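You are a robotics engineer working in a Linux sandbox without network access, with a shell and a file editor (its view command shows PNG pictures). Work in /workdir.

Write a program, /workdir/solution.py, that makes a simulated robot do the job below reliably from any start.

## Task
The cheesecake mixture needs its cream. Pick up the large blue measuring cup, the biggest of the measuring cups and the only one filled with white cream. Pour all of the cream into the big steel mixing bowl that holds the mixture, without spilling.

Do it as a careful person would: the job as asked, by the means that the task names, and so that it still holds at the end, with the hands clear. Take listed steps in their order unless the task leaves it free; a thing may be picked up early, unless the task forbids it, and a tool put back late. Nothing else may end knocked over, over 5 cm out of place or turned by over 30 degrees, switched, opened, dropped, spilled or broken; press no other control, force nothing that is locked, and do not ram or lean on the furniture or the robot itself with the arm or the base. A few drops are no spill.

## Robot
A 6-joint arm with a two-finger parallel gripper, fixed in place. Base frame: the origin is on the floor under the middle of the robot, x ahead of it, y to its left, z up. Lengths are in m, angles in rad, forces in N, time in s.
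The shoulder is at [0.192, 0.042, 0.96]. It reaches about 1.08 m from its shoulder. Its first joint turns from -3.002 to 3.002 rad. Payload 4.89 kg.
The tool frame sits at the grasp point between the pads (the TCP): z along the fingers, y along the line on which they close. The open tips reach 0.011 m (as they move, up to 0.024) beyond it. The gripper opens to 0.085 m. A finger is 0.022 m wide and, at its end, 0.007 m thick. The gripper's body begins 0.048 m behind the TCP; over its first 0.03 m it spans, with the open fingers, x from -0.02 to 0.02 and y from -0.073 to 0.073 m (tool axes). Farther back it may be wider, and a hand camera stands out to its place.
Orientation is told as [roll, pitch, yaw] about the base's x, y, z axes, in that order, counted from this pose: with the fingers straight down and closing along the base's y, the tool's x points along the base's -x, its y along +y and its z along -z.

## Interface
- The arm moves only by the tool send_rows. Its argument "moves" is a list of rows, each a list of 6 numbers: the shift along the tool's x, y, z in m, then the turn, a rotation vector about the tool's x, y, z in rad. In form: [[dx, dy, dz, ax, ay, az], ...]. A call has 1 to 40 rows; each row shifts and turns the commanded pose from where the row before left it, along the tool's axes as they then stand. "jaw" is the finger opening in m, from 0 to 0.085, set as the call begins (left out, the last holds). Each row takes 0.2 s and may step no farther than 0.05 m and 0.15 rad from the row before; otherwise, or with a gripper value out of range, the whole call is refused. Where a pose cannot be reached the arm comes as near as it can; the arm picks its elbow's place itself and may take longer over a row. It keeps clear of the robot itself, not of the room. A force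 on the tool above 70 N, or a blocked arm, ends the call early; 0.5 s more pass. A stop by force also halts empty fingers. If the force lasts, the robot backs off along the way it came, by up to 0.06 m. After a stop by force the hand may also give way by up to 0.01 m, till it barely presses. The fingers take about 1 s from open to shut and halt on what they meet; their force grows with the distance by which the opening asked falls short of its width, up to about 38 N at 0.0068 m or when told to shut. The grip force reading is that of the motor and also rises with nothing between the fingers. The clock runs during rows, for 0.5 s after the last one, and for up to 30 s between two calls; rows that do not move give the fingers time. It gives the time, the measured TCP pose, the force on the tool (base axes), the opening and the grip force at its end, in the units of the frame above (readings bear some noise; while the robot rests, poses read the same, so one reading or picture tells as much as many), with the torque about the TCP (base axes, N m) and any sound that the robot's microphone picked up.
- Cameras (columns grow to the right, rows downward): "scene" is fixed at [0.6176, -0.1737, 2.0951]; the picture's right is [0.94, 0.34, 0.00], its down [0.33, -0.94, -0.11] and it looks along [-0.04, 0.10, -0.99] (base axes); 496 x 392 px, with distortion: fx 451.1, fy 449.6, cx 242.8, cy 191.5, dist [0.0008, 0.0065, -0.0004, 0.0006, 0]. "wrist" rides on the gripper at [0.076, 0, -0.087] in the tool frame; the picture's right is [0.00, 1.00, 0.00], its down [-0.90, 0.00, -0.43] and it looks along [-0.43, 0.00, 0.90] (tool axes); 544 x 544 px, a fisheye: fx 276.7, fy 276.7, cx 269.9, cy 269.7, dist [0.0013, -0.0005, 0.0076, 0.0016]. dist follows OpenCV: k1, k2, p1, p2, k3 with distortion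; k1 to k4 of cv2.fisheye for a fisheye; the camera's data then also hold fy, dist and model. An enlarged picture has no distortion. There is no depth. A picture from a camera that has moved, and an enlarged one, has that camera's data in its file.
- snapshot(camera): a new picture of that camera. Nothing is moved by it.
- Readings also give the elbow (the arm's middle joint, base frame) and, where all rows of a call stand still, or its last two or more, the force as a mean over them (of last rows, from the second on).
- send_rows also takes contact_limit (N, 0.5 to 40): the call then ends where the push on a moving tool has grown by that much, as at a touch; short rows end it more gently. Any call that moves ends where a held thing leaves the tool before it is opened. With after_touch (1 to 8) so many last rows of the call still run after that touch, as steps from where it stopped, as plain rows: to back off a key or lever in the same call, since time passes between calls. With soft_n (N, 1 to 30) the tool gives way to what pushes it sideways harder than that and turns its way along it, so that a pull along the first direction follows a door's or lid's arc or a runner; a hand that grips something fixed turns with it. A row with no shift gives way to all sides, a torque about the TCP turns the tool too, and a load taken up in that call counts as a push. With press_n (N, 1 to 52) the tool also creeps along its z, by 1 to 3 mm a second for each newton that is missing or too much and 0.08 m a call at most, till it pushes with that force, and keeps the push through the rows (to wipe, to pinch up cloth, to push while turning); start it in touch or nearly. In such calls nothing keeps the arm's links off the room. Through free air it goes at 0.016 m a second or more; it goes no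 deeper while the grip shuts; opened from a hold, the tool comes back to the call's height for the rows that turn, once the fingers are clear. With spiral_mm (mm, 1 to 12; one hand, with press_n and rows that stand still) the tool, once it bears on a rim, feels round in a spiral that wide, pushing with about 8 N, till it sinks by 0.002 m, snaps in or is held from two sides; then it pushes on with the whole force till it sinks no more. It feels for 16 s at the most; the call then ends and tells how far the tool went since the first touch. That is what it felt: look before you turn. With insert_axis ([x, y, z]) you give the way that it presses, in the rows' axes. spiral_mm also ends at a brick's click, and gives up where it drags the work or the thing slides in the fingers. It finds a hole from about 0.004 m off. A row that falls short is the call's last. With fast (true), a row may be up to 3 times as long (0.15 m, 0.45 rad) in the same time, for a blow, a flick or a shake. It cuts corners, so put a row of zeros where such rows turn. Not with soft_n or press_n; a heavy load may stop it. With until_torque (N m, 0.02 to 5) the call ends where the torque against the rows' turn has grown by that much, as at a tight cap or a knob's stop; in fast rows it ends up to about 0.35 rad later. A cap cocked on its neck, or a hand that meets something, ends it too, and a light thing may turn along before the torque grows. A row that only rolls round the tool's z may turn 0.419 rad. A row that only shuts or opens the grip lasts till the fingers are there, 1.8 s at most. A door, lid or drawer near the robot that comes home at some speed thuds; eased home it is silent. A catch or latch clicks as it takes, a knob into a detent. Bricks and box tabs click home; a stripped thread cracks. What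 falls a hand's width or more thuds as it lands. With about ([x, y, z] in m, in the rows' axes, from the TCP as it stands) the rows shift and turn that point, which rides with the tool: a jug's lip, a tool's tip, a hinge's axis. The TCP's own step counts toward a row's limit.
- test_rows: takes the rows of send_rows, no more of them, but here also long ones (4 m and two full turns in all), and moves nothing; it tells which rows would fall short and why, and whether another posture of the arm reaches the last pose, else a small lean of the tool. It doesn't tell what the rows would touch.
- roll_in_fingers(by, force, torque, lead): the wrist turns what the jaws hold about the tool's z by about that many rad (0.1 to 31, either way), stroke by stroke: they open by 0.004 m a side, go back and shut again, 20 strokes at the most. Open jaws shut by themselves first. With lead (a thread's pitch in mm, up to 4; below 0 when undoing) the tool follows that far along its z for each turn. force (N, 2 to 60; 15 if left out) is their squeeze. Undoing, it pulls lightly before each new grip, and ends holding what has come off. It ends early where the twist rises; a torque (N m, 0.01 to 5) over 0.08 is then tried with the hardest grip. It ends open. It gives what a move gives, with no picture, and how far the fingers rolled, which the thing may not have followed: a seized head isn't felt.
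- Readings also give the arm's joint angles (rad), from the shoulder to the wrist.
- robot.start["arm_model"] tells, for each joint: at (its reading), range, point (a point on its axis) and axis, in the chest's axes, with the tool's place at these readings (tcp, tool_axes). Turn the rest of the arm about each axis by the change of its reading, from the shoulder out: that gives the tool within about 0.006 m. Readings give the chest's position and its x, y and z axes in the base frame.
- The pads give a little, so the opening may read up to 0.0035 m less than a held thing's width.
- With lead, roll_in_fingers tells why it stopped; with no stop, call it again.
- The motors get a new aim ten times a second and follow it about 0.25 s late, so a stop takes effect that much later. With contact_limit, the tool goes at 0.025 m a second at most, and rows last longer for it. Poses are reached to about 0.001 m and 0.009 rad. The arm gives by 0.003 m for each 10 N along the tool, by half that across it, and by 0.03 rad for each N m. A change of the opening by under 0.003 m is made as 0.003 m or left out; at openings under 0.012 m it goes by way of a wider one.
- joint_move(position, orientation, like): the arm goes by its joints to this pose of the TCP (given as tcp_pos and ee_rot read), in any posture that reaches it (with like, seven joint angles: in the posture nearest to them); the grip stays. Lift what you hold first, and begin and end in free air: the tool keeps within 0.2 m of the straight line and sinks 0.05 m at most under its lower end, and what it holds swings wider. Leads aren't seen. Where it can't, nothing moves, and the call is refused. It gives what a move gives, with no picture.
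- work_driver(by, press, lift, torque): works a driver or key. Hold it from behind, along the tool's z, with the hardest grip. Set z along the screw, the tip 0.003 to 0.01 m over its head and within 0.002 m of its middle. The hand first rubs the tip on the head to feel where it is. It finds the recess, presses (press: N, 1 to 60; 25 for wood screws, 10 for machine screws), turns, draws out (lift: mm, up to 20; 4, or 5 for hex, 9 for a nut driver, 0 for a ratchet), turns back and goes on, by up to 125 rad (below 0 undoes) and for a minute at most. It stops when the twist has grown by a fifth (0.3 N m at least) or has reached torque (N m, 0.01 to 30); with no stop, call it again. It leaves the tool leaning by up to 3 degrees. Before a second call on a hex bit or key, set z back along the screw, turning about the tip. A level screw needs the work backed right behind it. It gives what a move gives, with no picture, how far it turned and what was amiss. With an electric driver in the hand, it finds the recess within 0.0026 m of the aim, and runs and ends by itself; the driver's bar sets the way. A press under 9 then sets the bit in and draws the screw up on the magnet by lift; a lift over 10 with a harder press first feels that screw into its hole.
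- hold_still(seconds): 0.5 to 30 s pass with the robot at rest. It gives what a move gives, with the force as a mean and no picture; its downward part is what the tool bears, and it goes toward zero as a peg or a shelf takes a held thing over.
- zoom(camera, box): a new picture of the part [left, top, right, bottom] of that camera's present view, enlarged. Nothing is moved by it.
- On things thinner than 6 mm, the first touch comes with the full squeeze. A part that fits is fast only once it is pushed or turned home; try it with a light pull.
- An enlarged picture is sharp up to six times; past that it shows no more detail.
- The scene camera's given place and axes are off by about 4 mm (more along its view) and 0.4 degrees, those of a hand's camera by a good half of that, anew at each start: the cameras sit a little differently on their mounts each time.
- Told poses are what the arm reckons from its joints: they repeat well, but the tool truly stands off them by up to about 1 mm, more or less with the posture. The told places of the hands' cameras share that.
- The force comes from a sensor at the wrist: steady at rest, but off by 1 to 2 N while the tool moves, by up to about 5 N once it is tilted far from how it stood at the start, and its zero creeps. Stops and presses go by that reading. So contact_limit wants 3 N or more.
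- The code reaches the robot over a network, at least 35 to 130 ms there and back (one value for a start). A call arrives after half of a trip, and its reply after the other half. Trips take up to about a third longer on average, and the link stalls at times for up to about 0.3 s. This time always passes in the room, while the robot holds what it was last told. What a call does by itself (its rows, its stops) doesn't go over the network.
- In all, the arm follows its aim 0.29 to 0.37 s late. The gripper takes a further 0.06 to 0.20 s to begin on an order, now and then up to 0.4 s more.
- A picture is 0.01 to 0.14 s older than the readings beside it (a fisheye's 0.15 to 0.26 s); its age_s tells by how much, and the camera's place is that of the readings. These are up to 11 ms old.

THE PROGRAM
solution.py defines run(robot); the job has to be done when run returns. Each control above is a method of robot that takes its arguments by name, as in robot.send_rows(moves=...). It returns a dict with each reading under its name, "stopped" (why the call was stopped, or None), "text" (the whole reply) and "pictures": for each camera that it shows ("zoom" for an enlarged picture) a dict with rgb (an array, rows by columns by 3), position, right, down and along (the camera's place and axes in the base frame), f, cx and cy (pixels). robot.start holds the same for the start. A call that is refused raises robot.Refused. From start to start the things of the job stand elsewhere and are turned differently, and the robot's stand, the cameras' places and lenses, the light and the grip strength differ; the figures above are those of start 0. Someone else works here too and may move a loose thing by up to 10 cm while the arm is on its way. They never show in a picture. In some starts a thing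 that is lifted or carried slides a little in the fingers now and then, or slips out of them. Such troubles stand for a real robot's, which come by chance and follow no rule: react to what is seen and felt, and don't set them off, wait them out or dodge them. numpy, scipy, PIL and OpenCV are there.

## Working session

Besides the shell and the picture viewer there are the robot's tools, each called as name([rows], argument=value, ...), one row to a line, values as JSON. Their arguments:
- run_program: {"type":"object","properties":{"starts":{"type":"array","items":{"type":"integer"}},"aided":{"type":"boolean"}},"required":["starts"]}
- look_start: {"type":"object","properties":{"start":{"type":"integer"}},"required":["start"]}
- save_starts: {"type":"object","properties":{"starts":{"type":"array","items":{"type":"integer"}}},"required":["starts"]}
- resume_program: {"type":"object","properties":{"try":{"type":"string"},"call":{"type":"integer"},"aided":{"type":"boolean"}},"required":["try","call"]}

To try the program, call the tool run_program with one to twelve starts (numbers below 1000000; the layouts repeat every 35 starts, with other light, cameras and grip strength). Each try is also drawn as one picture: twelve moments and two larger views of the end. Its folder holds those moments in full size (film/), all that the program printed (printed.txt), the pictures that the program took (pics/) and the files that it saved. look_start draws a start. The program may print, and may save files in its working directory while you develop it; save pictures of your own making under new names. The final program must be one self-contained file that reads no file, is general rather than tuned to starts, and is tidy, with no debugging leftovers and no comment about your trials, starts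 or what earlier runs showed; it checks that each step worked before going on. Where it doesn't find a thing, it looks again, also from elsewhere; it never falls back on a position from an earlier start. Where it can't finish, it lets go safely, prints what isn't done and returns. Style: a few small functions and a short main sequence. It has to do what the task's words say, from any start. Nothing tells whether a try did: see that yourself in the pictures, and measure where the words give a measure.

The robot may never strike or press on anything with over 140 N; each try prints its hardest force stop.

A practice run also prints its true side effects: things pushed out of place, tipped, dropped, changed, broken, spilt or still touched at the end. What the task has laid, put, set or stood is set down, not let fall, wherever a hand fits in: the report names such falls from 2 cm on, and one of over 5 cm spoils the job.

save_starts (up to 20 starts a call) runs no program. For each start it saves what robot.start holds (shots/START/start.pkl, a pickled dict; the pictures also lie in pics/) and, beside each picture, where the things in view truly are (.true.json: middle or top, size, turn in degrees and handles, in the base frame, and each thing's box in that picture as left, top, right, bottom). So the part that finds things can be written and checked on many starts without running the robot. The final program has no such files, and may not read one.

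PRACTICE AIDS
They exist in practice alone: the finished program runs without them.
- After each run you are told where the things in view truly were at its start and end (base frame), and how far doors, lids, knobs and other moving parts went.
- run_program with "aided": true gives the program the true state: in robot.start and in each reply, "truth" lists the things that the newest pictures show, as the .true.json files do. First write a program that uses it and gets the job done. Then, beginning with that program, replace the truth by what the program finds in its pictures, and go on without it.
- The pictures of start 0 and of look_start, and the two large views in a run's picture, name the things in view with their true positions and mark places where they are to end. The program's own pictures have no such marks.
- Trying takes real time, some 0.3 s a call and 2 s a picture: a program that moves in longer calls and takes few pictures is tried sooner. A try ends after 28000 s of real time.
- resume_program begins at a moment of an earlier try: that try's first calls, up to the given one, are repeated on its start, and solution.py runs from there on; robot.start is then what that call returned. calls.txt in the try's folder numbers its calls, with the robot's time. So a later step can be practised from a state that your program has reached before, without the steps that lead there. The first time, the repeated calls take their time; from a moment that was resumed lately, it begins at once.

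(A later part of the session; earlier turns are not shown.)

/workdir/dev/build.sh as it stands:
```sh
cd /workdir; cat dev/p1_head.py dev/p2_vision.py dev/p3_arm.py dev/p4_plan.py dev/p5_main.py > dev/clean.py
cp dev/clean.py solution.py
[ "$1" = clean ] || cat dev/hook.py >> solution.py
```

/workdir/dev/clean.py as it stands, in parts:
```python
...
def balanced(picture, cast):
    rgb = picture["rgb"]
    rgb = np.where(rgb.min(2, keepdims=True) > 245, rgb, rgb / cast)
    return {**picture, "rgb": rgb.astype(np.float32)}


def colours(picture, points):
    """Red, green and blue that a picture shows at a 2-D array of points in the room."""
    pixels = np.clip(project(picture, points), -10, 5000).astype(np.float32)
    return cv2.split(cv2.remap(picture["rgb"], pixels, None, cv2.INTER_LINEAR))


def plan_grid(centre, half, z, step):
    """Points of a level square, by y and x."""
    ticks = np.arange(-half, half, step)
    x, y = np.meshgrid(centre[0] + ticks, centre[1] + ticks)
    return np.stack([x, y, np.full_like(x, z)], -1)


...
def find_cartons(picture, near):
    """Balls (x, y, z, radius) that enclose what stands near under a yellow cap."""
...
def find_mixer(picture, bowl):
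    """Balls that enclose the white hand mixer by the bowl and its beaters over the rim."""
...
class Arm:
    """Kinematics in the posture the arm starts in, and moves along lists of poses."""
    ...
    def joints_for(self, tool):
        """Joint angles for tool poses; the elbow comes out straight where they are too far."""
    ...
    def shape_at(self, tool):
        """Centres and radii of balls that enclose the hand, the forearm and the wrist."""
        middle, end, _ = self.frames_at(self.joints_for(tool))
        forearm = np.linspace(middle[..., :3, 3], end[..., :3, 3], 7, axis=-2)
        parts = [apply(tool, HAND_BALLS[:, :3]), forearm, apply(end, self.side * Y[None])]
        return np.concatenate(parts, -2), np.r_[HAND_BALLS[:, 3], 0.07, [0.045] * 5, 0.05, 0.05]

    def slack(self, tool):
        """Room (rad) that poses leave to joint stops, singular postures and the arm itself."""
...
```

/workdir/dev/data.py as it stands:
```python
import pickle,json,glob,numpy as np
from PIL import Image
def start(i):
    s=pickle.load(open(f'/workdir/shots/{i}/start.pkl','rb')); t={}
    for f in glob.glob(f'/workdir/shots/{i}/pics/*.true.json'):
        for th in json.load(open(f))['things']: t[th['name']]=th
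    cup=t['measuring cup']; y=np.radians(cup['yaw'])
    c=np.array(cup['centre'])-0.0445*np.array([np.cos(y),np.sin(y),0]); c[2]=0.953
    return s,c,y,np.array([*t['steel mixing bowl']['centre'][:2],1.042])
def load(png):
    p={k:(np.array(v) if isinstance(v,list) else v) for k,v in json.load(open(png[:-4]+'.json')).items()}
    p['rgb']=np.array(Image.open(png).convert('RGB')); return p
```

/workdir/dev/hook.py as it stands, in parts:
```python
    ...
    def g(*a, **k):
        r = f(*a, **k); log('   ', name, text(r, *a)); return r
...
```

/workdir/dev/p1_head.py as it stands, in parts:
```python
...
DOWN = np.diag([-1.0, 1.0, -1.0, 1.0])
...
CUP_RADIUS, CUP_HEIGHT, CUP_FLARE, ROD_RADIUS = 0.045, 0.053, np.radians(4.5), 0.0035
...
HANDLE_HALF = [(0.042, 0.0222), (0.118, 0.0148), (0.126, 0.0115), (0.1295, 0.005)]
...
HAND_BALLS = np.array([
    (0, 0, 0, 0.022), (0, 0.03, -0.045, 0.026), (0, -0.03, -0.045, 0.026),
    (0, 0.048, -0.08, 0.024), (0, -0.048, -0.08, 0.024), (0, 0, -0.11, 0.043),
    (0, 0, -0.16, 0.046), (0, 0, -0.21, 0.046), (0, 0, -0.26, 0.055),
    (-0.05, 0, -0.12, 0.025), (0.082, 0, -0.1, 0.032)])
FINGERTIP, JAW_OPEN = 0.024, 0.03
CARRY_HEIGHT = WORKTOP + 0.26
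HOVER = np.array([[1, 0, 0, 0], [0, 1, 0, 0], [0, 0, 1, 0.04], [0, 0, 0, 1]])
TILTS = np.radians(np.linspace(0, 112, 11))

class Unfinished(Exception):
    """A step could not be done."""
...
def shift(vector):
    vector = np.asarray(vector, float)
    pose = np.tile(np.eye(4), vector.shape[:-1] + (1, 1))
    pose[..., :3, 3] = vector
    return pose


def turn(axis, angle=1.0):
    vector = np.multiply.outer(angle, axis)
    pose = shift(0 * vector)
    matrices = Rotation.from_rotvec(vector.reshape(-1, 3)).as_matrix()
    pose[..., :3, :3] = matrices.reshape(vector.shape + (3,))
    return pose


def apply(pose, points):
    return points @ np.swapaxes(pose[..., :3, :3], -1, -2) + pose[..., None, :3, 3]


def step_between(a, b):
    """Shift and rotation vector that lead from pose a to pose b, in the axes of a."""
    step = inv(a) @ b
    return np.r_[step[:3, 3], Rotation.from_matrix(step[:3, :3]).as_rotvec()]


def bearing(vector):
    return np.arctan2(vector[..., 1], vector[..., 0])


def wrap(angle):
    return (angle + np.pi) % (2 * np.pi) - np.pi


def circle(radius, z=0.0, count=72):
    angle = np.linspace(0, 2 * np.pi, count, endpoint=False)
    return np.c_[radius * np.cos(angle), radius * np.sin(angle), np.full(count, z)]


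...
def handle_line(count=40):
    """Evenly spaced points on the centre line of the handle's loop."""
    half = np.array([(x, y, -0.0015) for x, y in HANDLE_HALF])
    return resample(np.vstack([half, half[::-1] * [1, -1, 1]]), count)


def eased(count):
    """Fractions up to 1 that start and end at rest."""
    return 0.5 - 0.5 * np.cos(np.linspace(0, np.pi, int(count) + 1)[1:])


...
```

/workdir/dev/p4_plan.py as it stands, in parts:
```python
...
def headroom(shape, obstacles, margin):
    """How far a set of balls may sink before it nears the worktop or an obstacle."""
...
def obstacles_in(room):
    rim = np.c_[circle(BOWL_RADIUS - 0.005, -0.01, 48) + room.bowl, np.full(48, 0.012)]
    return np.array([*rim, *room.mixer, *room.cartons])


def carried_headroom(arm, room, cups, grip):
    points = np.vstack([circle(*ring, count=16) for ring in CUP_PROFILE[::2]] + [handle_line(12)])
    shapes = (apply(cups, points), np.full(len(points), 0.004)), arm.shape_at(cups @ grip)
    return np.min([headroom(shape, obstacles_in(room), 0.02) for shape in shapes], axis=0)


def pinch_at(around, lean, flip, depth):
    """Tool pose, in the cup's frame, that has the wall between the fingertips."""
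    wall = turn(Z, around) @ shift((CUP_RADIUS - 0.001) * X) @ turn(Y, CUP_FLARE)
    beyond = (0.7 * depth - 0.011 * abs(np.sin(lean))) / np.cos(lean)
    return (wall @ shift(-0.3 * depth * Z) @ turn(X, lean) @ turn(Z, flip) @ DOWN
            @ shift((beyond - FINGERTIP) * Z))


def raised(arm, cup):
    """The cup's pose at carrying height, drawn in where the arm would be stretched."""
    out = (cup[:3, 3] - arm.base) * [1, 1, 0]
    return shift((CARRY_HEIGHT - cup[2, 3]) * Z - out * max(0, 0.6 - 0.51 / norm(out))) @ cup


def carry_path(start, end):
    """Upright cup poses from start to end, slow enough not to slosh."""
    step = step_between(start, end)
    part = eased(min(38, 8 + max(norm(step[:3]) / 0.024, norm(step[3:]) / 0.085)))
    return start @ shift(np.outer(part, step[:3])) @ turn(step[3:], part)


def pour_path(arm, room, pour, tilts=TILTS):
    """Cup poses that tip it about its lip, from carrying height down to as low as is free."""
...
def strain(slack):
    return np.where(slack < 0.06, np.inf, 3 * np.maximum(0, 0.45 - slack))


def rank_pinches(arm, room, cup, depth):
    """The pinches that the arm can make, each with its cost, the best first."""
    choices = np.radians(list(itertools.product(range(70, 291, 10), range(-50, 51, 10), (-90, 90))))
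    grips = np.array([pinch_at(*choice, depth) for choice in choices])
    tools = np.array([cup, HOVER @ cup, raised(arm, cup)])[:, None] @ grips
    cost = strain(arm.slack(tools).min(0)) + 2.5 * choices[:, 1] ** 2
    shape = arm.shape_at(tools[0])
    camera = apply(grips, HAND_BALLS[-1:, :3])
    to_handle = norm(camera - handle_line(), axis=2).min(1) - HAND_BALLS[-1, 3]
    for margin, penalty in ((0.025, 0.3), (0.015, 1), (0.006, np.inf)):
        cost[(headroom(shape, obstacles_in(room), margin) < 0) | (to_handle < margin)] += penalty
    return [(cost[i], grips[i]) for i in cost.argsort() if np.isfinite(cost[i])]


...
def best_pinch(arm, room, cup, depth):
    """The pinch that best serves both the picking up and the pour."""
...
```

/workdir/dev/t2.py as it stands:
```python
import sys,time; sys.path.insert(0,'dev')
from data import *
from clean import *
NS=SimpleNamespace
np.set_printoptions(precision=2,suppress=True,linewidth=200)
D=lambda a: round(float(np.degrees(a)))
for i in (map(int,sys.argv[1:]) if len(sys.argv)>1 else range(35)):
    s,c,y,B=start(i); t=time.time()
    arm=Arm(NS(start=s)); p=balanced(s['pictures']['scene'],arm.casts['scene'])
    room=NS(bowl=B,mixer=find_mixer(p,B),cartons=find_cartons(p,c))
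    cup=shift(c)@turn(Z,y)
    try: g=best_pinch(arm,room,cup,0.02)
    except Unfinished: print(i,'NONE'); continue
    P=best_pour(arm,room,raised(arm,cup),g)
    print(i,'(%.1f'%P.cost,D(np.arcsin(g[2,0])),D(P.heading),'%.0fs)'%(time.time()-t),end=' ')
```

```bash
cd /workdir; mkdir -p dev/old; cp dev/p?_*.py dev/hook.py dev/old/; python3 - <<'EOF'
s=open('dev/p4_plan.py').read()
a=s.index('def pinch_at'); b=s.index('def raised')
s=s[:a]+'''def grip_at(side, sway, lean, flip):
    """Tool pose, in the cup's frame, with one rod of the handle between the pads, by the wall."""
    x = CUP_RADIUS + 0.003 + max(0.011 / np.cos(lean),
                                 0.011 * np.cos(lean) + FINGERTIP * np.sin(lean) - 0.002)
    return rod_frame(side) @ shift(x * X) @ turn(X, sway) @ turn(Y, lean) @ turn(Z, flip) @ DOWN


'''+s[b:]
a=s.index('def rank_pinches')
s=s[:a]+'''def rank_grips(arm, room, cup):
    """The grips that the arm can make, each with its cost, the best first."""
    angles = np.radians(np.arange(-50, 51, 10))
    choices = np.array(list(itertools.product((-1, 1), angles[1:-1], angles, (0, np.pi))))
    grips = np.array([grip_at(*choice) for choice in choices])
    tools = np.array([cup @ grips, cup @ grips @ BACK, raised(arm, cup) @ grips])
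    cost = strain(arm.slack(tools).min(0)) + choices ** 2 @ [0, 2.5, 1.5, FLIP]
    top = np.vstack([circle(CUP_RADIUS, count=24), circle(0.02, count=8), handle_line()])
    hand = apply(grips, HAND_BALLS[1:, :3])[:, :, None]
    to_cup = (norm(hand - top, axis=3).min(2) - HAND_BALLS[1:, 3]).min(1)
    shape = arm.shape_at(tools[0])
    for margin, penalty in ((0.025, 0.3), (0.015, 1), (0.006, np.inf)):
        cost[headroom(shape, obstacles_in(room), margin) < 0] += penalty
    cost[to_cup < 0] = np.inf
    global INFO; INFO = {g.tobytes(): c for g, c in zip(grips, choices)}
    return [(cost[i], grips[i]) for i in cost.argsort() if np.isfinite(cost[i])]


def stream_is_free(arm, cups, pour):
    """Whether what runs over the lip falls clear of the hand."""
    centres, radii = arm.shape_at(cups @ pour.grip)
    offsets = centres - apply(cups @ turn(Z, pour.lip), CUP_RADIUS * X + 0.008 * Z)
    offsets[..., 2] = np.maximum(offsets[..., 2], 0)
    return (norm(offsets, axis=-1) - radii).min() > 0.008


def best_pour(arm, room, start, grip):
    """The easiest, lowest way to carry the cup from start and tip it away from the fingers."""
    best = SimpleNamespace(cost=np.inf)
    for aside, heading in np.radians(list(itertools.product((0, 30, 60, 90), range(0, 360, 15)))):
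        pour = SimpleNamespace(grip=grip, lip=np.pi + np.sign(grip[1, 3]) * aside, heading=heading)
        cups = pour_path(arm, room, pour)
        fall = apply(cups[3:] @ turn(Z, pour.lip), CUP_RADIUS * X)[..., 2].mean() - room.bowl[2]
        pour.fall = fall
        pour.cost = 20 * fall + 0.3 * norm(step_between(start, cups[0])[3:]) + 0.1 * aside
        if pour.cost < best.cost and stream_is_free(arm, cups[2:], pour):
            carry = carry_path(start, cups[0])[::2]
            tools = np.concatenate([carry, cups]) @ grip
            pour.cost += strain(arm.slack(tools).min())
            if (pour.cost < best.cost and abs(np.diff(arm.joints_for(tools), axis=0)).max() < 0.7
                    and carried_headroom(arm, room, carry, grip).min() > -0.005):
                best = pour
    return best


def best_grip(arm, room, cup):
    """The grip that best serves both the picking up and the pour."""
    least, best = np.inf, None
    for rank, (cost, grip) in enumerate(rank_grips(arm, room, cup)):
        if cost + 0.03 * rank > least:
            break
        cost += best_pour(arm, room, raised(arm, cup), grip).cost
        if cost < least:
            least, best = cost, grip
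    if best is None:
        raise Unfinished("there is no safe way to take the cup and pour from it")
    return best


'''
open('dev/p4_plan.py','w').write(s)
s=open('dev/p1_head.py').read()
s=s.replace('''def eased(count):''','''def rod_frame(side):
    """A frame, in the cup's, whose x axis runs along the handle's left (1) or right (-1) rod."""
    slope, offset = np.polyfit(*np.transpose(HANDLE_HALF[:2]), 1)
    return shift([0, side * offset, -0.0015]) @ turn(Z, side * slope)


def eased(count):''')
s=s.replace('TILTS =','BACK = np.array([[1, 0, 0, 0], [0, 1, 0, 0], [0, 0, 1, -0.05], [0, 0, 0, 1]])\nFLIP = 0.3\nTILTS =')
open('dev/p1_head.py','w').write(s)
s=open('dev/t2.py').read()
s=s.replace('best_pinch(arm,room,cup,0.02)','best_grip(arm,room,cup)').replace('from clean import *','from clean import *\nimport clean')
s=s[:s.index("    print(i,'(%.1f'")]+'''    k=clean.INFO[g.tobytes()]
    print(i,'r %.2f relyaw %4d'%(norm((c-arm.base)[:2]),D(wrap(y-bearing(c-arm.base)))),'side',int(k[0]),'sway,lean,flip',[D(a) for a in k[1:]],'cost %.1f fall %.3f'%(P.cost,P.fall),'lip',D(P.lip),'head',D(P.heading),'turn',D(wrap(P.heading-P.lip-y)),'%.0fs'%(time.time()-t))
'''
open('dev/t2.py','w').write(s)
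EOF
sh dev/build.sh; python3 dev/t2.py
```

```text
Traceback (most recent call last):
  File "/workdir/dev/t2.py", line 13, in <module>
    try: g=best_grip(arm,room,cup)
           ~~~~~~~~~^^^^^^^^^^^^^^
  File "/workdir/dev/clean.py", line 514, in best_grip
    cost += best_pour(arm, room, raised(arm, cup), grip).cost
            ~~~~~~~~~^^^^^^^^^^^^^^^^^^^^^^^^^^^^^^^^^^^
  File "/workdir/dev/clean.py", line 498, in best_pour
    if pour.cost < best.cost and stream_is_free(arm, cups[2:], pour):
                                 ~~~~~~~~~~~~~~^^^^^^^^^^^^^^^^^^^^^
  File "/workdir/dev/clean.py", line 484, in stream_is_free
    offsets = centres - apply(cups @ turn(Z, pour.lip), CUP_RADIUS * X + 0.008 * Z)
              ~~~~~~~~^~~~~~~~~~~~~~~~~~~~~~~~~~~~~~~~~~~~~~~~~~~~~~~~~~~~~~~~~~~~~
ValueError: operands could not be broadcast together with shapes (9,19,3) (9,9,3) 
```

```bash
cd /workdir; sed -i 's/    return points @ np.swapaxes/    return np.atleast_2d(points) @ np.swapaxes/' dev/p1_head.py; sh dev/build.sh; python3 dev/t2.py
```

```text
0 r 0.79 relyaw   33 side 1 sway,lean,flip [-20, -20, 0] cost 1.5 fall 0.050 lip 210 head 240 turn 17 5s
1 r 0.95 relyaw -169 side 1 sway,lean,flip [-10, 20, 0] cost 1.7 fall 0.034 lip 270 head 135 turn 49 7s
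2 r 0.75 relyaw  -64 side 1 sway,lean,flip [20, 20, 0] cost 1.1 fall 0.050 lip 210 head 135 turn 5 5s
3 r 0.80 relyaw   26 side 1 sway,lean,flip [-10, -20, 0] cost 1.6 fall 0.038 lip 240 head 225 turn -19 5s
4 r 0.91 relyaw   16 side 1 sway,lean,flip [-10, -40, 0] cost 1.6 fall 0.058 lip 270 head 255 turn -20 3s
5 r 0.83 relyaw  -53 side -1 sway,lean,flip [30, 0, 0] cost 1.0 fall 0.046 lip 180 head 135 turn 21 4s
6 r 0.86 relyaw   84 side 1 sway,lean,flip [-20, -10, 0] cost 1.7 fall 0.071 lip 180 head 225 turn -11 5s
7 r 0.92 relyaw -104 side 1 sway,lean,flip [20, 30, 0] cost 1.0 fall 0.038 lip 240 head 135 turn 19 4s
8 r 0.79 relyaw   75 side 1 sway,lean,flip [-20, 0, 0] cost 1.6 fall 0.058 lip 180 head 240 turn -1 6s
9 r 0.86 relyaw   68 side 1 sway,lean,flip [-20, -20, 0] cost 1.5 fall 0.050 lip 210 head 240 turn -12 4s
10 r 0.84 relyaw  155 side -1 sway,lean,flip [0, 20, 0] cost 2.0 fall 0.049 lip 90 head 225 turn -3 10s
11 r 0.88 relyaw   46 side 1 sway,lean,flip [-20, -20, 0] cost 1.5 fall 0.049 lip 240 head 240 turn -35 4s
12 r 0.87 relyaw   29 side 1 sway,lean,flip [-30, -20, 0] cost 1.2 fall 0.056 lip 210 head 225 turn -4 4s
13 r 0.88 relyaw -121 side 1 sway,lean,flip [10, 30, 0] cost 0.9 fall 0.032 lip 240 head 135 turn 28 4s
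14 r 0.90 relyaw -176 side -1 sway,lean,flip [40, 30, 0] cost 1.4 fall 0.019 lip 180 head 120 turn 140 9s
15 r 0.91 relyaw -148 side 1 sway,lean,flip [-10, 30, 0] cost 0.9 fall 0.026 lip 240 head 135 turn 54 5s
16 r 0.88 relyaw   14 side 1 sway,lean,flip [-20, -30, 0] cost 1.6 fall 0.063 lip 240 head 270 turn 15 2s
17 r 0.83 relyaw  158 side -1 sway,lean,flip [10, 10, 0] cost 2.1 fall 0.045 lip 90 head 225 turn -5 9s
18 r 0.84 relyaw  -23 side -1 sway,lean,flip [40, -20, 0] cost 1.1 fall 0.049 lip 150 head 120 turn 12 5s
19 r 0.82 relyaw    6 side 1 sway,lean,flip [-20, -30, 0] cost 1.4 fall 0.049 lip 240 head 240 turn 14 5s
20 r 0.94 relyaw   22 side 1 sway,lean,flip [-30, -30, 0] cost 1.1 fall 0.046 lip 240 head 240 turn -4 2s
21 r 0.94 relyaw -162 side 1 sway,lean,flip [-10, 20, 0] cost 1.3 fall 0.034 lip 270 head 135 turn 48 6s
22 r 0.83 relyaw -128 side 1 sway,lean,flip [0, 30, 0] cost 0.9 fall 0.028 lip 240 head 135 turn 36 5s
23 r 0.88 relyaw   23 side 1 sway,lean,flip [-20, -30, 0] cost 1.9 fall 0.058 lip 240 head 255 turn 8 4s
24 r 0.91 relyaw  163 side 1 sway,lean,flip [-10, 30, 0] cost 2.5 fall 0.064 lip 180 head 285 turn -45 7s
25 NONE
26 r 0.82 relyaw  107 side -1 sway,lean,flip [-10, 20, 0] cost 1.7 fall 0.055 lip 120 head 240 turn 27 7s
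27 r 0.87 relyaw -144 side 1 sway,lean,flip [-10, 30, 0] cost 0.9 fall 0.034 lip 270 head 120 turn 12 5s
28 r 1.00 relyaw -142 side 1 sway,lean,flip [10, 30, 0] cost 1.1 fall 0.034 lip 240 head 135 turn 53 4s
29 NONE
30 r 0.85 relyaw   28 side 1 sway,lean,flip [-20, -30, 0] cost 1.3 fall 0.059 lip 240 head 225 turn -13 4s
31 r 0.86 relyaw -178 side -1 sway,lean,flip [30, 30, 0] cost 1.8 fall 0.020 lip 180 head 120 turn 137 8s
32 r 0.86 relyaw   78 side 1 sway,lean,flip [-20, -20, 0] cost 1.5 fall 0.049 lip 210 head 240 turn -27 4s
33 r 0.87 relyaw   37 side 1 sway,lean,flip [-20, -30, 0] cost 1.4 fall 0.053 lip 240 head 240 turn -4 3s
34 r 0.94 relyaw -162 side 1 sway,lean,flip [20, 30, 0] cost 1.3 fall 0.038 lip 240 head 135 turn 81 6s
```

```bash
cd /workdir; cat > /tmp/t.py <<'EOF'
import sys,time; sys.path.insert(0,'dev')
from data import *
from clean import *
import clean
NS=SimpleNamespace
D=lambda a: round(float(np.degrees(a)))
for i in (25,29,4):
    s,c,y,B=start(i); t=time.time()
    arm=Arm(NS(start=s)); p=balanced(s['pictures']['scene'],arm.casts['scene'])
    room=NS(bowl=B,mixer=find_mixer(p,B),cartons=find_cartons(p,c))
    cup=shift(c)@turn(Z,y)
    print(i,'r %.3f relyaw %4d'%(norm((c-arm.base)[:2]),D(wrap(y-bearing(c-arm.base)))),c,room.cartons[:1],B,arm.base)
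    angles = np.radians(np.arange(-70, 71, 5))
    choices = np.array(list(itertools.product((-1, 1), angles[4:-4:2], angles, (0, np.pi))))
    grips = np.array([grip_at(*choice) for choice in choices])
    tools = np.array([cup @ grips, cup @ grips @ BACK, raised(arm, cup) @ grips])
    sl=arm.slack(tools).min(0); hr=headroom(arm.shape_at(tools[0]), obstacles_in(room), 0.006)
    top = np.vstack([circle(CUP_RADIUS, count=24), circle(0.02, count=8), handle_line()])
    hand = apply(grips, HAND_BALLS[1:, :3])[:, :, None]
    tc = (norm(hand - top, axis=3).min(2) - HAND_BALLS[1:, 3])
    k=np.where(sl>0.06)[0]; k=k[np.argsort(abs(choices[k,2])+abs(choices[k,1])*0.3)][:22]
    for j in k: print('  ',choices[j,0],[D(a) for a in choices[j,1:]],'slack %.2f head %.3f tocup %.3f (%d)'%(sl[j],hr[j],tc[j].min(),tc[j].argmin()))
EOF
python3 /tmp/t.py
```

```text
25 r 1.005 relyaw    9 [ 1.0376084  -0.23089584  0.953     ] [[np.float64(1.0173614861831914), np.float64(-0.33907484926406506), np.float64(0.9999999999999979), 0.045]] [0.823 0.204 1.042] [0.0599 0.     0.9599]
   1.0 [0, -50, 0] slack 0.09 head 0.015 tocup -0.005 (9)
   1.0 [10, -50, 0] slack 0.08 head 0.015 tocup -0.005 (9)
   1.0 [-10, -50, 0] slack 0.08 head 0.015 tocup -0.005 (9)
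   1.0 [-10, -50, 180] slack 0.08 head 0.023 tocup 0.005 (1)
   1.0 [0, -55, 0] slack 0.17 head 0.004 tocup -0.005 (9)
   -1.0 [-20, -50, 180] slack 0.06 head -0.030 tocup -0.006 (1)
   -1.0 [-20, -50, 0] slack 0.06 head -0.030 tocup -0.006 (0)
   -1.0 [-10, -55, 0] slack 0.08 head -0.053 tocup -0.005 (9)
   1.0 [-10, -55, 180] slack 0.15 head 0.023 tocup 0.002 (1)
   1.0 [10, -55, 0] slack 0.17 head 0.004 tocup -0.005 (9)
   1.0 [-10, -55, 0] slack 0.17 head 0.004 tocup -0.005 (9)
   -1.0 [-10, -55, 180] slack 0.08 head -0.053 tocup -0.003 (1)
   -1.0 [-30, -50, 0] slack 0.10 head -0.007 tocup -0.011 (0)
   -1.0 [-30, -50, 180] slack 0.10 head -0.007 tocup -0.011 (1)
   1.0 [0, -60, 0] slack 0.20 head -0.008 tocup -0.003 (1)
   -1.0 [-20, -55, 0] slack 0.13 head -0.038 tocup -0.008 (0)
   1.0 [-20, -55, 0] slack 0.14 head 0.004 tocup -0.006 (9)
   1.0 [-20, -55, 180] slack 0.14 head 0.023 tocup 0.001 (1)
   -1.0 [-20, -55, 180] slack 0.13 head -0.038 tocup -0.008 (1)
   1.0 [20, -55, 0] slack 0.14 head 0.004 tocup -0.008 (1)
   -1.0 [-40, -50, 180] slack 0.09 head 0.022 tocup -0.016 (3)
   -1.0 [-40, -50, 0] slack 0.09 head 0.015 tocup -0.016 (2)
29 r 1.000 relyaw    1 [ 1.03731759 -0.210509    0.953     ] [[np.float64(1.0299251172183), np.float64(-0.35416491368423847), np.float64(0.9999999999999979), 0.045]] [0.823 0.204 1.042] [0.06   0.     0.9599]
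   -1.0 [0, -50, 180] slack 0.09 head -0.025 tocup 0.003 (1)
   -1.0 [0, -50, 0] slack 0.09 head -0.025 tocup -0.005 (9)
   1.0 [0, -50, 0] slack 0.09 head 0.015 tocup -0.005 (9)
   -1.0 [-10, -50, 0] slack 0.12 head 0.015 tocup -0.005 (9)
   1.0 [10, -50, 0] slack 0.13 head 0.015 tocup -0.005 (9)
   -1.0 [-10, -50, 180] slack 0.12 head 0.023 tocup -0.001 (1)
   -1.0 [0, -55, 180] slack 0.10 head -0.030 tocup 0.000 (1)
   -1.0 [0, -55, 0] slack 0.17 head -0.030 tocup -0.005 (9)
   1.0 [0, -55, 0] slack 0.17 head 0.004 tocup -0.005 (9)
   1.0 [20, -50, 0] slack 0.16 head 0.015 tocup -0.006 (1)
   -1.0 [-20, -50, 180] slack 0.13 head 0.023 tocup -0.006 (1)
   1.0 [20, -50, 180] slack 0.11 head 0.023 tocup -0.006 (0)
   -1.0 [-20, -50, 0] slack 0.13 head 0.015 tocup -0.006 (0)
   -1.0 [-10, -55, 0] slack 0.19 head 0.004 tocup -0.005 (9)
   -1.0 [10, -55, 0] slack 0.13 head -0.053 tocup -0.005 (9)
   -1.0 [-10, -55, 180] slack 0.19 head 0.023 tocup -0.003 (1)
   1.0 [10, -55, 0] slack 0.20 head 0.004 tocup -0.005 (9)
   1.0 [-10, -55, 0] slack 0.12 head 0.004 tocup -0.005 (9)
   1.0 [30, -50, 180] slack 0.15 head 0.023 tocup -0.011 (0)
   1.0 [30, -50, 0] slack 0.15 head 0.015 tocup -0.011 (1)
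   -1.0 [-30, -50, 180] slack 0.11 head 0.023 tocup -0.011 (1)
   -1.0 [-30, -50, 0] slack 0.11 head 0.015 tocup -0.011 (0)
4 r 0.914 relyaw   16 [ 0.95766934 -0.17287843  0.953     ] [[np.float64(1.0312477673074667), np.float64(-0.3559176462385453), np.float64(0.9999999999999977), 0.045]] [0.823 0.204 1.042] [ 6.020e-02 -1.000e-04  9.599e-01]
   -1.0 [-50, -10, 180] slack 0.10 head 0.023 tocup -0.015 (1)
   -1.0 [-40, -15, 180] slack 0.14 head 0.023 tocup -0.011 (1)
   -1.0 [-40, -15, 0] slack 0.14 head 0.023 tocup -0.011 (0)
   -1.0 [-30, -20, 180] slack 0.16 head 0.023 tocup -0.006 (1)
   -1.0 [-30, -20, 0] slack 0.16 head 0.023 tocup -0.006 (0)
   1.0 [0, -30, 0] slack 0.25 head 0.023 tocup 0.013 (1)
   -1.0 [-50, -15, 180] slack 0.31 head 0.023 tocup -0.016 (1)
   1.0 [0, -30, 180] slack 0.19 head 0.023 tocup 0.013 (0)
   1.0 [-20, -25, 180] slack 0.17 head 0.023 tocup 0.017 (1)
   1.0 [-20, -25, 0] slack 0.17 head 0.023 tocup 0.017 (0)
   -1.0 [-20, -25, 180] slack 0.19 head 0.023 tocup 0.001 (1)
   -1.0 [-20, -25, 0] slack 0.19 head 0.023 tocup 0.001 (0)
   1.0 [-40, -20, 0] slack 0.13 head 0.003 tocup 0.018 (0)
   1.0 [-40, -20, 180] slack 0.13 head 0.003 tocup 0.018 (1)
   -1.0 [-40, -20, 180] slack 0.33 head 0.023 tocup -0.013 (1)
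   -1.0 [-40, -20, 0] slack 0.33 head 0.023 tocup -0.013 (0)
   1.0 [-10, -30, 180] slack 0.24 head 0.023 tocup 0.016 (1)
   1.0 [-10, -30, 0] slack 0.31 head 0.023 tocup 0.016 (0)
   1.0 [10, -30, 0] slack 0.20 head 0.023 tocup 0.007 (1)
   1.0 [10, -30, 180] slack 0.15 head 0.023 tocup 0.007 (0)
   -1.0 [-10, -30, 180] slack 0.22 head 0.023 tocup 0.007 (1)
   -1.0 [-10, -30, 0] slack 0.22 head 0.023 tocup 0.007 (0)
```

```bash
cd /workdir; python3 - <<'EOF'
s=open('dev/p1_head.py').read()
s=s.replace("(0, 0.03, -0.045, 0.026), (0, -0.03, -0.045, 0.026)","(0, 0.03, -0.045, 0.023), (0, -0.03, -0.045, 0.023)")
s=s.replace("FINGERTIP, JAW_OPEN = 0.024, 0.03","FINGERTIP, JAW_OPEN = 0.024, 0.025").replace("linspace(0, 112, 11)","linspace(0, 120, 11)")
open('dev/p1_head.py','w').write(s)
s=open('dev/p4_plan.py').read()
s=s.replace("np.arange(-50, 51, 10)","np.arange(-54, 55, 9)").replace("angles[1:-1]","angles[2:-2]").replace("CUP_RADIUS + 0.003 +","CUP_RADIUS + 0.005 +").replace("0.03 * rank","0.05 * rank")
open('dev/p4_plan.py','w').write(s)
EOF
sh dev/build.sh; python3 dev/t2.py | cut -c1-120
```

```text
0 r 0.79 relyaw   33 side 1 sway,lean,flip [-27, -18, 0] cost 1.5 fall 0.049 lip 210 head 240 turn 17 5s
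1 r 0.95 relyaw -169 side 1 sway,lean,flip [-18, 18, 0] cost 1.7 fall 0.034 lip 270 head 135 turn 49 6s
2 r 0.75 relyaw  -64 side -1 sway,lean,flip [27, 0, 0] cost 1.4 fall 0.056 lip 180 head 150 turn 50 5s
3 r 0.80 relyaw   26 side 1 sway,lean,flip [-27, -18, 0] cost 1.3 fall 0.060 lip 210 head 225 turn 11 5s
4 r 0.91 relyaw   16 side 1 sway,lean,flip [-27, -36, 0] cost 1.4 fall 0.056 lip 240 head 255 turn 10 2s
5 r 0.83 relyaw  -53 side -1 sway,lean,flip [27, 0, 0] cost 1.5 fall 0.068 lip 180 head 135 turn 21 4s
6 r 0.86 relyaw   84 side 1 sway,lean,flip [-27, 0, 0] cost 1.7 fall 0.061 lip 180 head 240 turn 4 5s
7 r 0.92 relyaw -104 side 1 sway,lean,flip [27, 27, 0] cost 1.1 fall 0.037 lip 210 head 135 turn 49 4s
8 r 0.79 relyaw   75 side -1 sway,lean,flip [-27, 9, 0] cost 1.6 fall 0.058 lip 180 head 240 turn -1 6s
9 r 0.86 relyaw   68 side 1 sway,lean,flip [-27, -18, 0] cost 1.4 fall 0.050 lip 210 head 240 turn -12 4s
10 r 0.84 relyaw  155 side -1 sway,lean,flip [9, 18, 0] cost 2.2 fall 0.057 lip 90 head 240 turn 12 8s
11 r 0.88 relyaw   46 side 1 sway,lean,flip [-27, -18, 0] cost 1.5 fall 0.066 lip 210 head 225 turn -20 4s
12 r 0.87 relyaw   29 side 1 sway,lean,flip [-27, -27, 0] cost 1.3 fall 0.049 lip 240 head 240 turn -19 4s
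13 r 0.88 relyaw -121 side 1 sway,lean,flip [0, 36, 0] cost 0.8 fall 0.027 lip 240 head 135 turn 28 3s
14 r 0.90 relyaw -176 side 1 sway,lean,flip [-18, 18, 0] cost 2.2 fall 0.034 lip 270 head 135 turn 65 9s
15 r 0.91 relyaw -148 side 1 sway,lean,flip [-9, 27, 0] cost 1.1 fall 0.036 lip 240 head 135 turn 54 4s
16 r 0.88 relyaw   14 side 1 sway,lean,flip [-18, -36, 0] cost 1.6 fall 0.062 lip 240 head 270 turn 15 2s
17 r 0.83 relyaw  158 side -1 sway,lean,flip [9, 9, 0] cost 2.1 fall 0.047 lip 90 head 225 turn -5 8s
18 r 0.84 relyaw  -23 side 1 sway,lean,flip [0, -36, 0] cost 2.1 fall 0.065 lip 270 head 255 turn 27 5s
19 r 0.82 relyaw    6 side 1 sway,lean,flip [-18, -27, 0] cost 1.7 fall 0.050 lip 240 head 240 turn 14 5s
20 r 0.94 relyaw   22 side 1 sway,lean,flip [-18, -36, 0] cost 1.4 fall 0.048 lip 270 head 240 turn -34 2s
21 r 0.94 relyaw -162 side 1 sway,lean,flip [-18, 18, 0] cost 1.4 fall 0.034 lip 270 head 135 turn 48 6s
22 r 0.83 relyaw -128 side 1 sway,lean,flip [0, 27, 0] cost 1.2 fall 0.035 lip 240 head 135 turn 36 5s
23 r 0.88 relyaw   23 side 1 sway,lean,flip [-18, -36, 0] cost 1.6 fall 0.059 lip 240 head 255 turn 8 4s
24 r 0.91 relyaw  163 side 1 sway,lean,flip [-36, 45, 0] cost 2.1 fall 0.060 lip 180 head 300 turn -30 8s
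25 NONE
26 r 0.82 relyaw  107 side -1 sway,lean,flip [-9, 27, 0] cost 1.7 fall 0.056 lip 120 head 240 turn 27 6s
27 r 0.87 relyaw -144 side 1 sway,lean,flip [9, 27, 0] cost 1.3 fall 0.041 lip 240 head 135 turn 57 5s
28 r 1.00 relyaw -142 side 1 sway,lean,flip [0, 36, 0] cost 1.1 fall 0.037 lip 240 head 120 turn 38 4s
29 r 1.00 relyaw    1 side -1 sway,lean,flip [-9, -54, 180] cost 3.3 fall 0.111 lip 90 head 120 turn 41 1s
30 r 0.85 relyaw   28 side 1 sway,lean,flip [-18, -27, 0] cost 1.5 fall 0.053 lip 240 head 240 turn 2 4s
31 r 0.86 relyaw -178 side -1 sway,lean,flip [0, 9, 0] cost 2.6 fall 0.069 lip 90 head 285 turn 32 8s
32 r 0.86 relyaw   78 side 1 sway,lean,flip [-27, 0, 0] cost 1.6 fall 0.059 lip 180 head 240 turn 3 5s
33 r 0.87 relyaw   37 side 1 sway,lean,flip [-18, -27, 0] cost 1.5 fall 0.053 lip 240 head 240 turn -4 4s
34 r 0.94 relyaw -162 side 1 sway,lean,flip [-9, 27, 0] cost 1.5 fall 0.040 lip 270 head 135 turn 51 6s
```

```bash
cd /workdir; cat > /tmp/t.py <<'EOF'
import sys,time; sys.path.insert(0,'dev')
from data import *
from clean import *
import clean
NS=SimpleNamespace
D=lambda a: round(float(np.degrees(a)))
for i in (25,29):
    s,c,y,B=start(i); t=time.time()
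    arm=Arm(NS(start=s)); p=balanced(s['pictures']['scene'],arm.casts['scene'])
    room=NS(bowl=B,mixer=find_mixer(p,B),cartons=find_cartons(p,c))
    cup=shift(c)@turn(Z,y); st=raised(arm,cup)
    for cost,grip in rank_grips(arm,room,cup):
        k=clean.INFO[grip.tobytes()]; print(i,'%.1f'%cost,k[0],[D(a) for a in k[1:]])
        res=[]
        for aside, heading in np.radians(list(itertools.product((-120,-105,-90,60,75, 90,105,120), range(0, 360, 15)))):
            pour = SimpleNamespace(grip=grip, lip=np.pi + np.sign(grip[1, 3]) * aside, heading=heading)
            cups = pour_path(arm, room, pour)
            fall = apply(cups[3:] @ turn(Z, pour.lip), CUP_RADIUS * X)[..., 2].mean() - room.bowl[2]
            carry = carry_path(st, cups[0])[::2]
            tools = np.concatenate([carry, cups]) @ grip
            centres, radii = arm.shape_at(cups[2:] @ pour.grip)
            offsets = centres - apply(cups[2:] @ turn(Z, pour.lip), CUP_RADIUS * X + 0.008 * Z)
            offsets[..., 2] = np.maximum(offsets[..., 2], 0)
            if arm.slack(cups@grip).min()>0.06: res.append((fall,D(aside),D(heading),arm.slack(carry@grip).min(),arm.slack(cups@grip).min(),(norm(offsets, axis=-1) - radii).min(),abs(np.diff(arm.joints_for(tools), axis=0)).max(),carried_headroom(arm, room, carry, grip).min()))
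        for r in sorted(res)[:7]: print('    ',np.round(r,3).tolist())
EOF
python3 /tmp/t.py
```

```text
25 5.3 1.0 [-9, -54, 180]
     [0.059, 105.0, 255.0, -0.081, 0.437, 0.027, 6.208, 0.011]
     [0.061, 105.0, 240.0, -0.066, 0.265, 0.027, 6.184, 0.02]
     [0.062, 105.0, 270.0, -0.082, 0.206, 0.027, 6.219, 0.006]
     [0.064, 120.0, 255.0, -0.067, 0.304, 0.02, 6.183, 0.011]
     [0.066, 120.0, 270.0, -0.081, 0.113, 0.02, 6.207, 0.006]
     [0.078, 90.0, 225.0, -0.081, 0.189, 0.03, 6.178, 0.033]
     [0.083, 90.0, 240.0, -0.083, 0.444, 0.03, 6.208, 0.02]
25 5.6 1.0 [-18, -54, 180]
     [0.055, 105.0, 255.0, -0.072, 0.347, 0.033, 6.183, 0.011]
     [0.059, 105.0, 270.0, -0.068, 0.117, 0.033, 6.215, 0.006]
     [0.063, 120.0, 255.0, -0.059, 0.149, 0.026, 6.158, 0.011]
     [0.064, 120.0, 270.0, -0.073, 0.097, 0.026, 6.182, 0.006]
     [0.067, 90.0, 240.0, -0.07, 0.354, 0.039, 6.185, 0.02]
     [0.068, 90.0, 255.0, -0.071, 0.109, 0.039, 6.217, 0.011]
     [0.088, 75.0, 225.0, -0.085, 0.358, 0.04, 6.19, 0.032]
29 6.5 -1.0 [-9, -54, 180]
     [0.075, 120.0, 135.0, 0.227, 0.258, 0.009, 0.232, 0.039]
     [0.077, 120.0, 120.0, 0.227, 0.337, 0.009, 0.216, 0.039]
     [0.079, 105.0, 150.0, 0.227, 0.261, 0.011, 0.288, 0.039]
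     [0.079, -120.0, 270.0, -0.058, 0.22, -0.01, 6.21, 0.005]
     [0.079, -120.0, 225.0, -0.08, 0.205, -0.01, 6.14, 0.029]
     [0.08, -120.0, 240.0, -0.032, 0.292, -0.01, 6.169, 0.016]
     [0.08, -120.0, 255.0, -0.045, 0.419, -0.01, 6.188, 0.009]
```

```bash
cd /workdir; ls runs/010_start8; cat runs/010_start8/printed.txt | head; python3 - <<'EOF'
import sys; sys.path.insert(0,'dev')
from data import *
from clean import *
# plan view of the worktop around the cups, relative to the bowl, with all cups drawn
best=None
rel=[(start(i)[1]-start(i)[3],start(i)[2]) for i in range(35)]
ys=[start(i)[3][1]-start(i)[0]['pictures']['scene']['position'][1] for i in range(35)]
i=int(np.argmax(ys)); s,c,y,B=start(i); print(i,ys[i],B)
p=s['pictures']['scene']; g=plan_grid(B+[0,-0.35,0],0.6,0.9,0.00125)
im=np.ascontiguousarray(np.dstack(colours({**p,'rgb':p['rgb'].astype(np.float32)},g))); im=(255*(im/255)**0.7).astype(np.uint8)
px=lambda q:(int((q[0]-g[0,0,0])/0.00125),int((q[1]-g[0,0,1])/0.00125))
for k,(r,a) in enumerate(rel):
    q=B+r; cv2.circle(im,px(q),3,(255,0,0),-1); cv2.line(im,px(q),px(q+0.03*np.array([np.cos(a),np.sin(a),0])),(255,255,0),1)
    if k in (25,29): cv2.circle(im,px(q),36,(0,255,0),1)
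Image.fromarray(im[::-1]).save('/tmp/a.png')
EOF
```

```text
calls.txt
film
film.png
log.txt
out.pkl
pics
printed.txt
solution.py
30 0.5498 [0.773 0.154 1.042]
```

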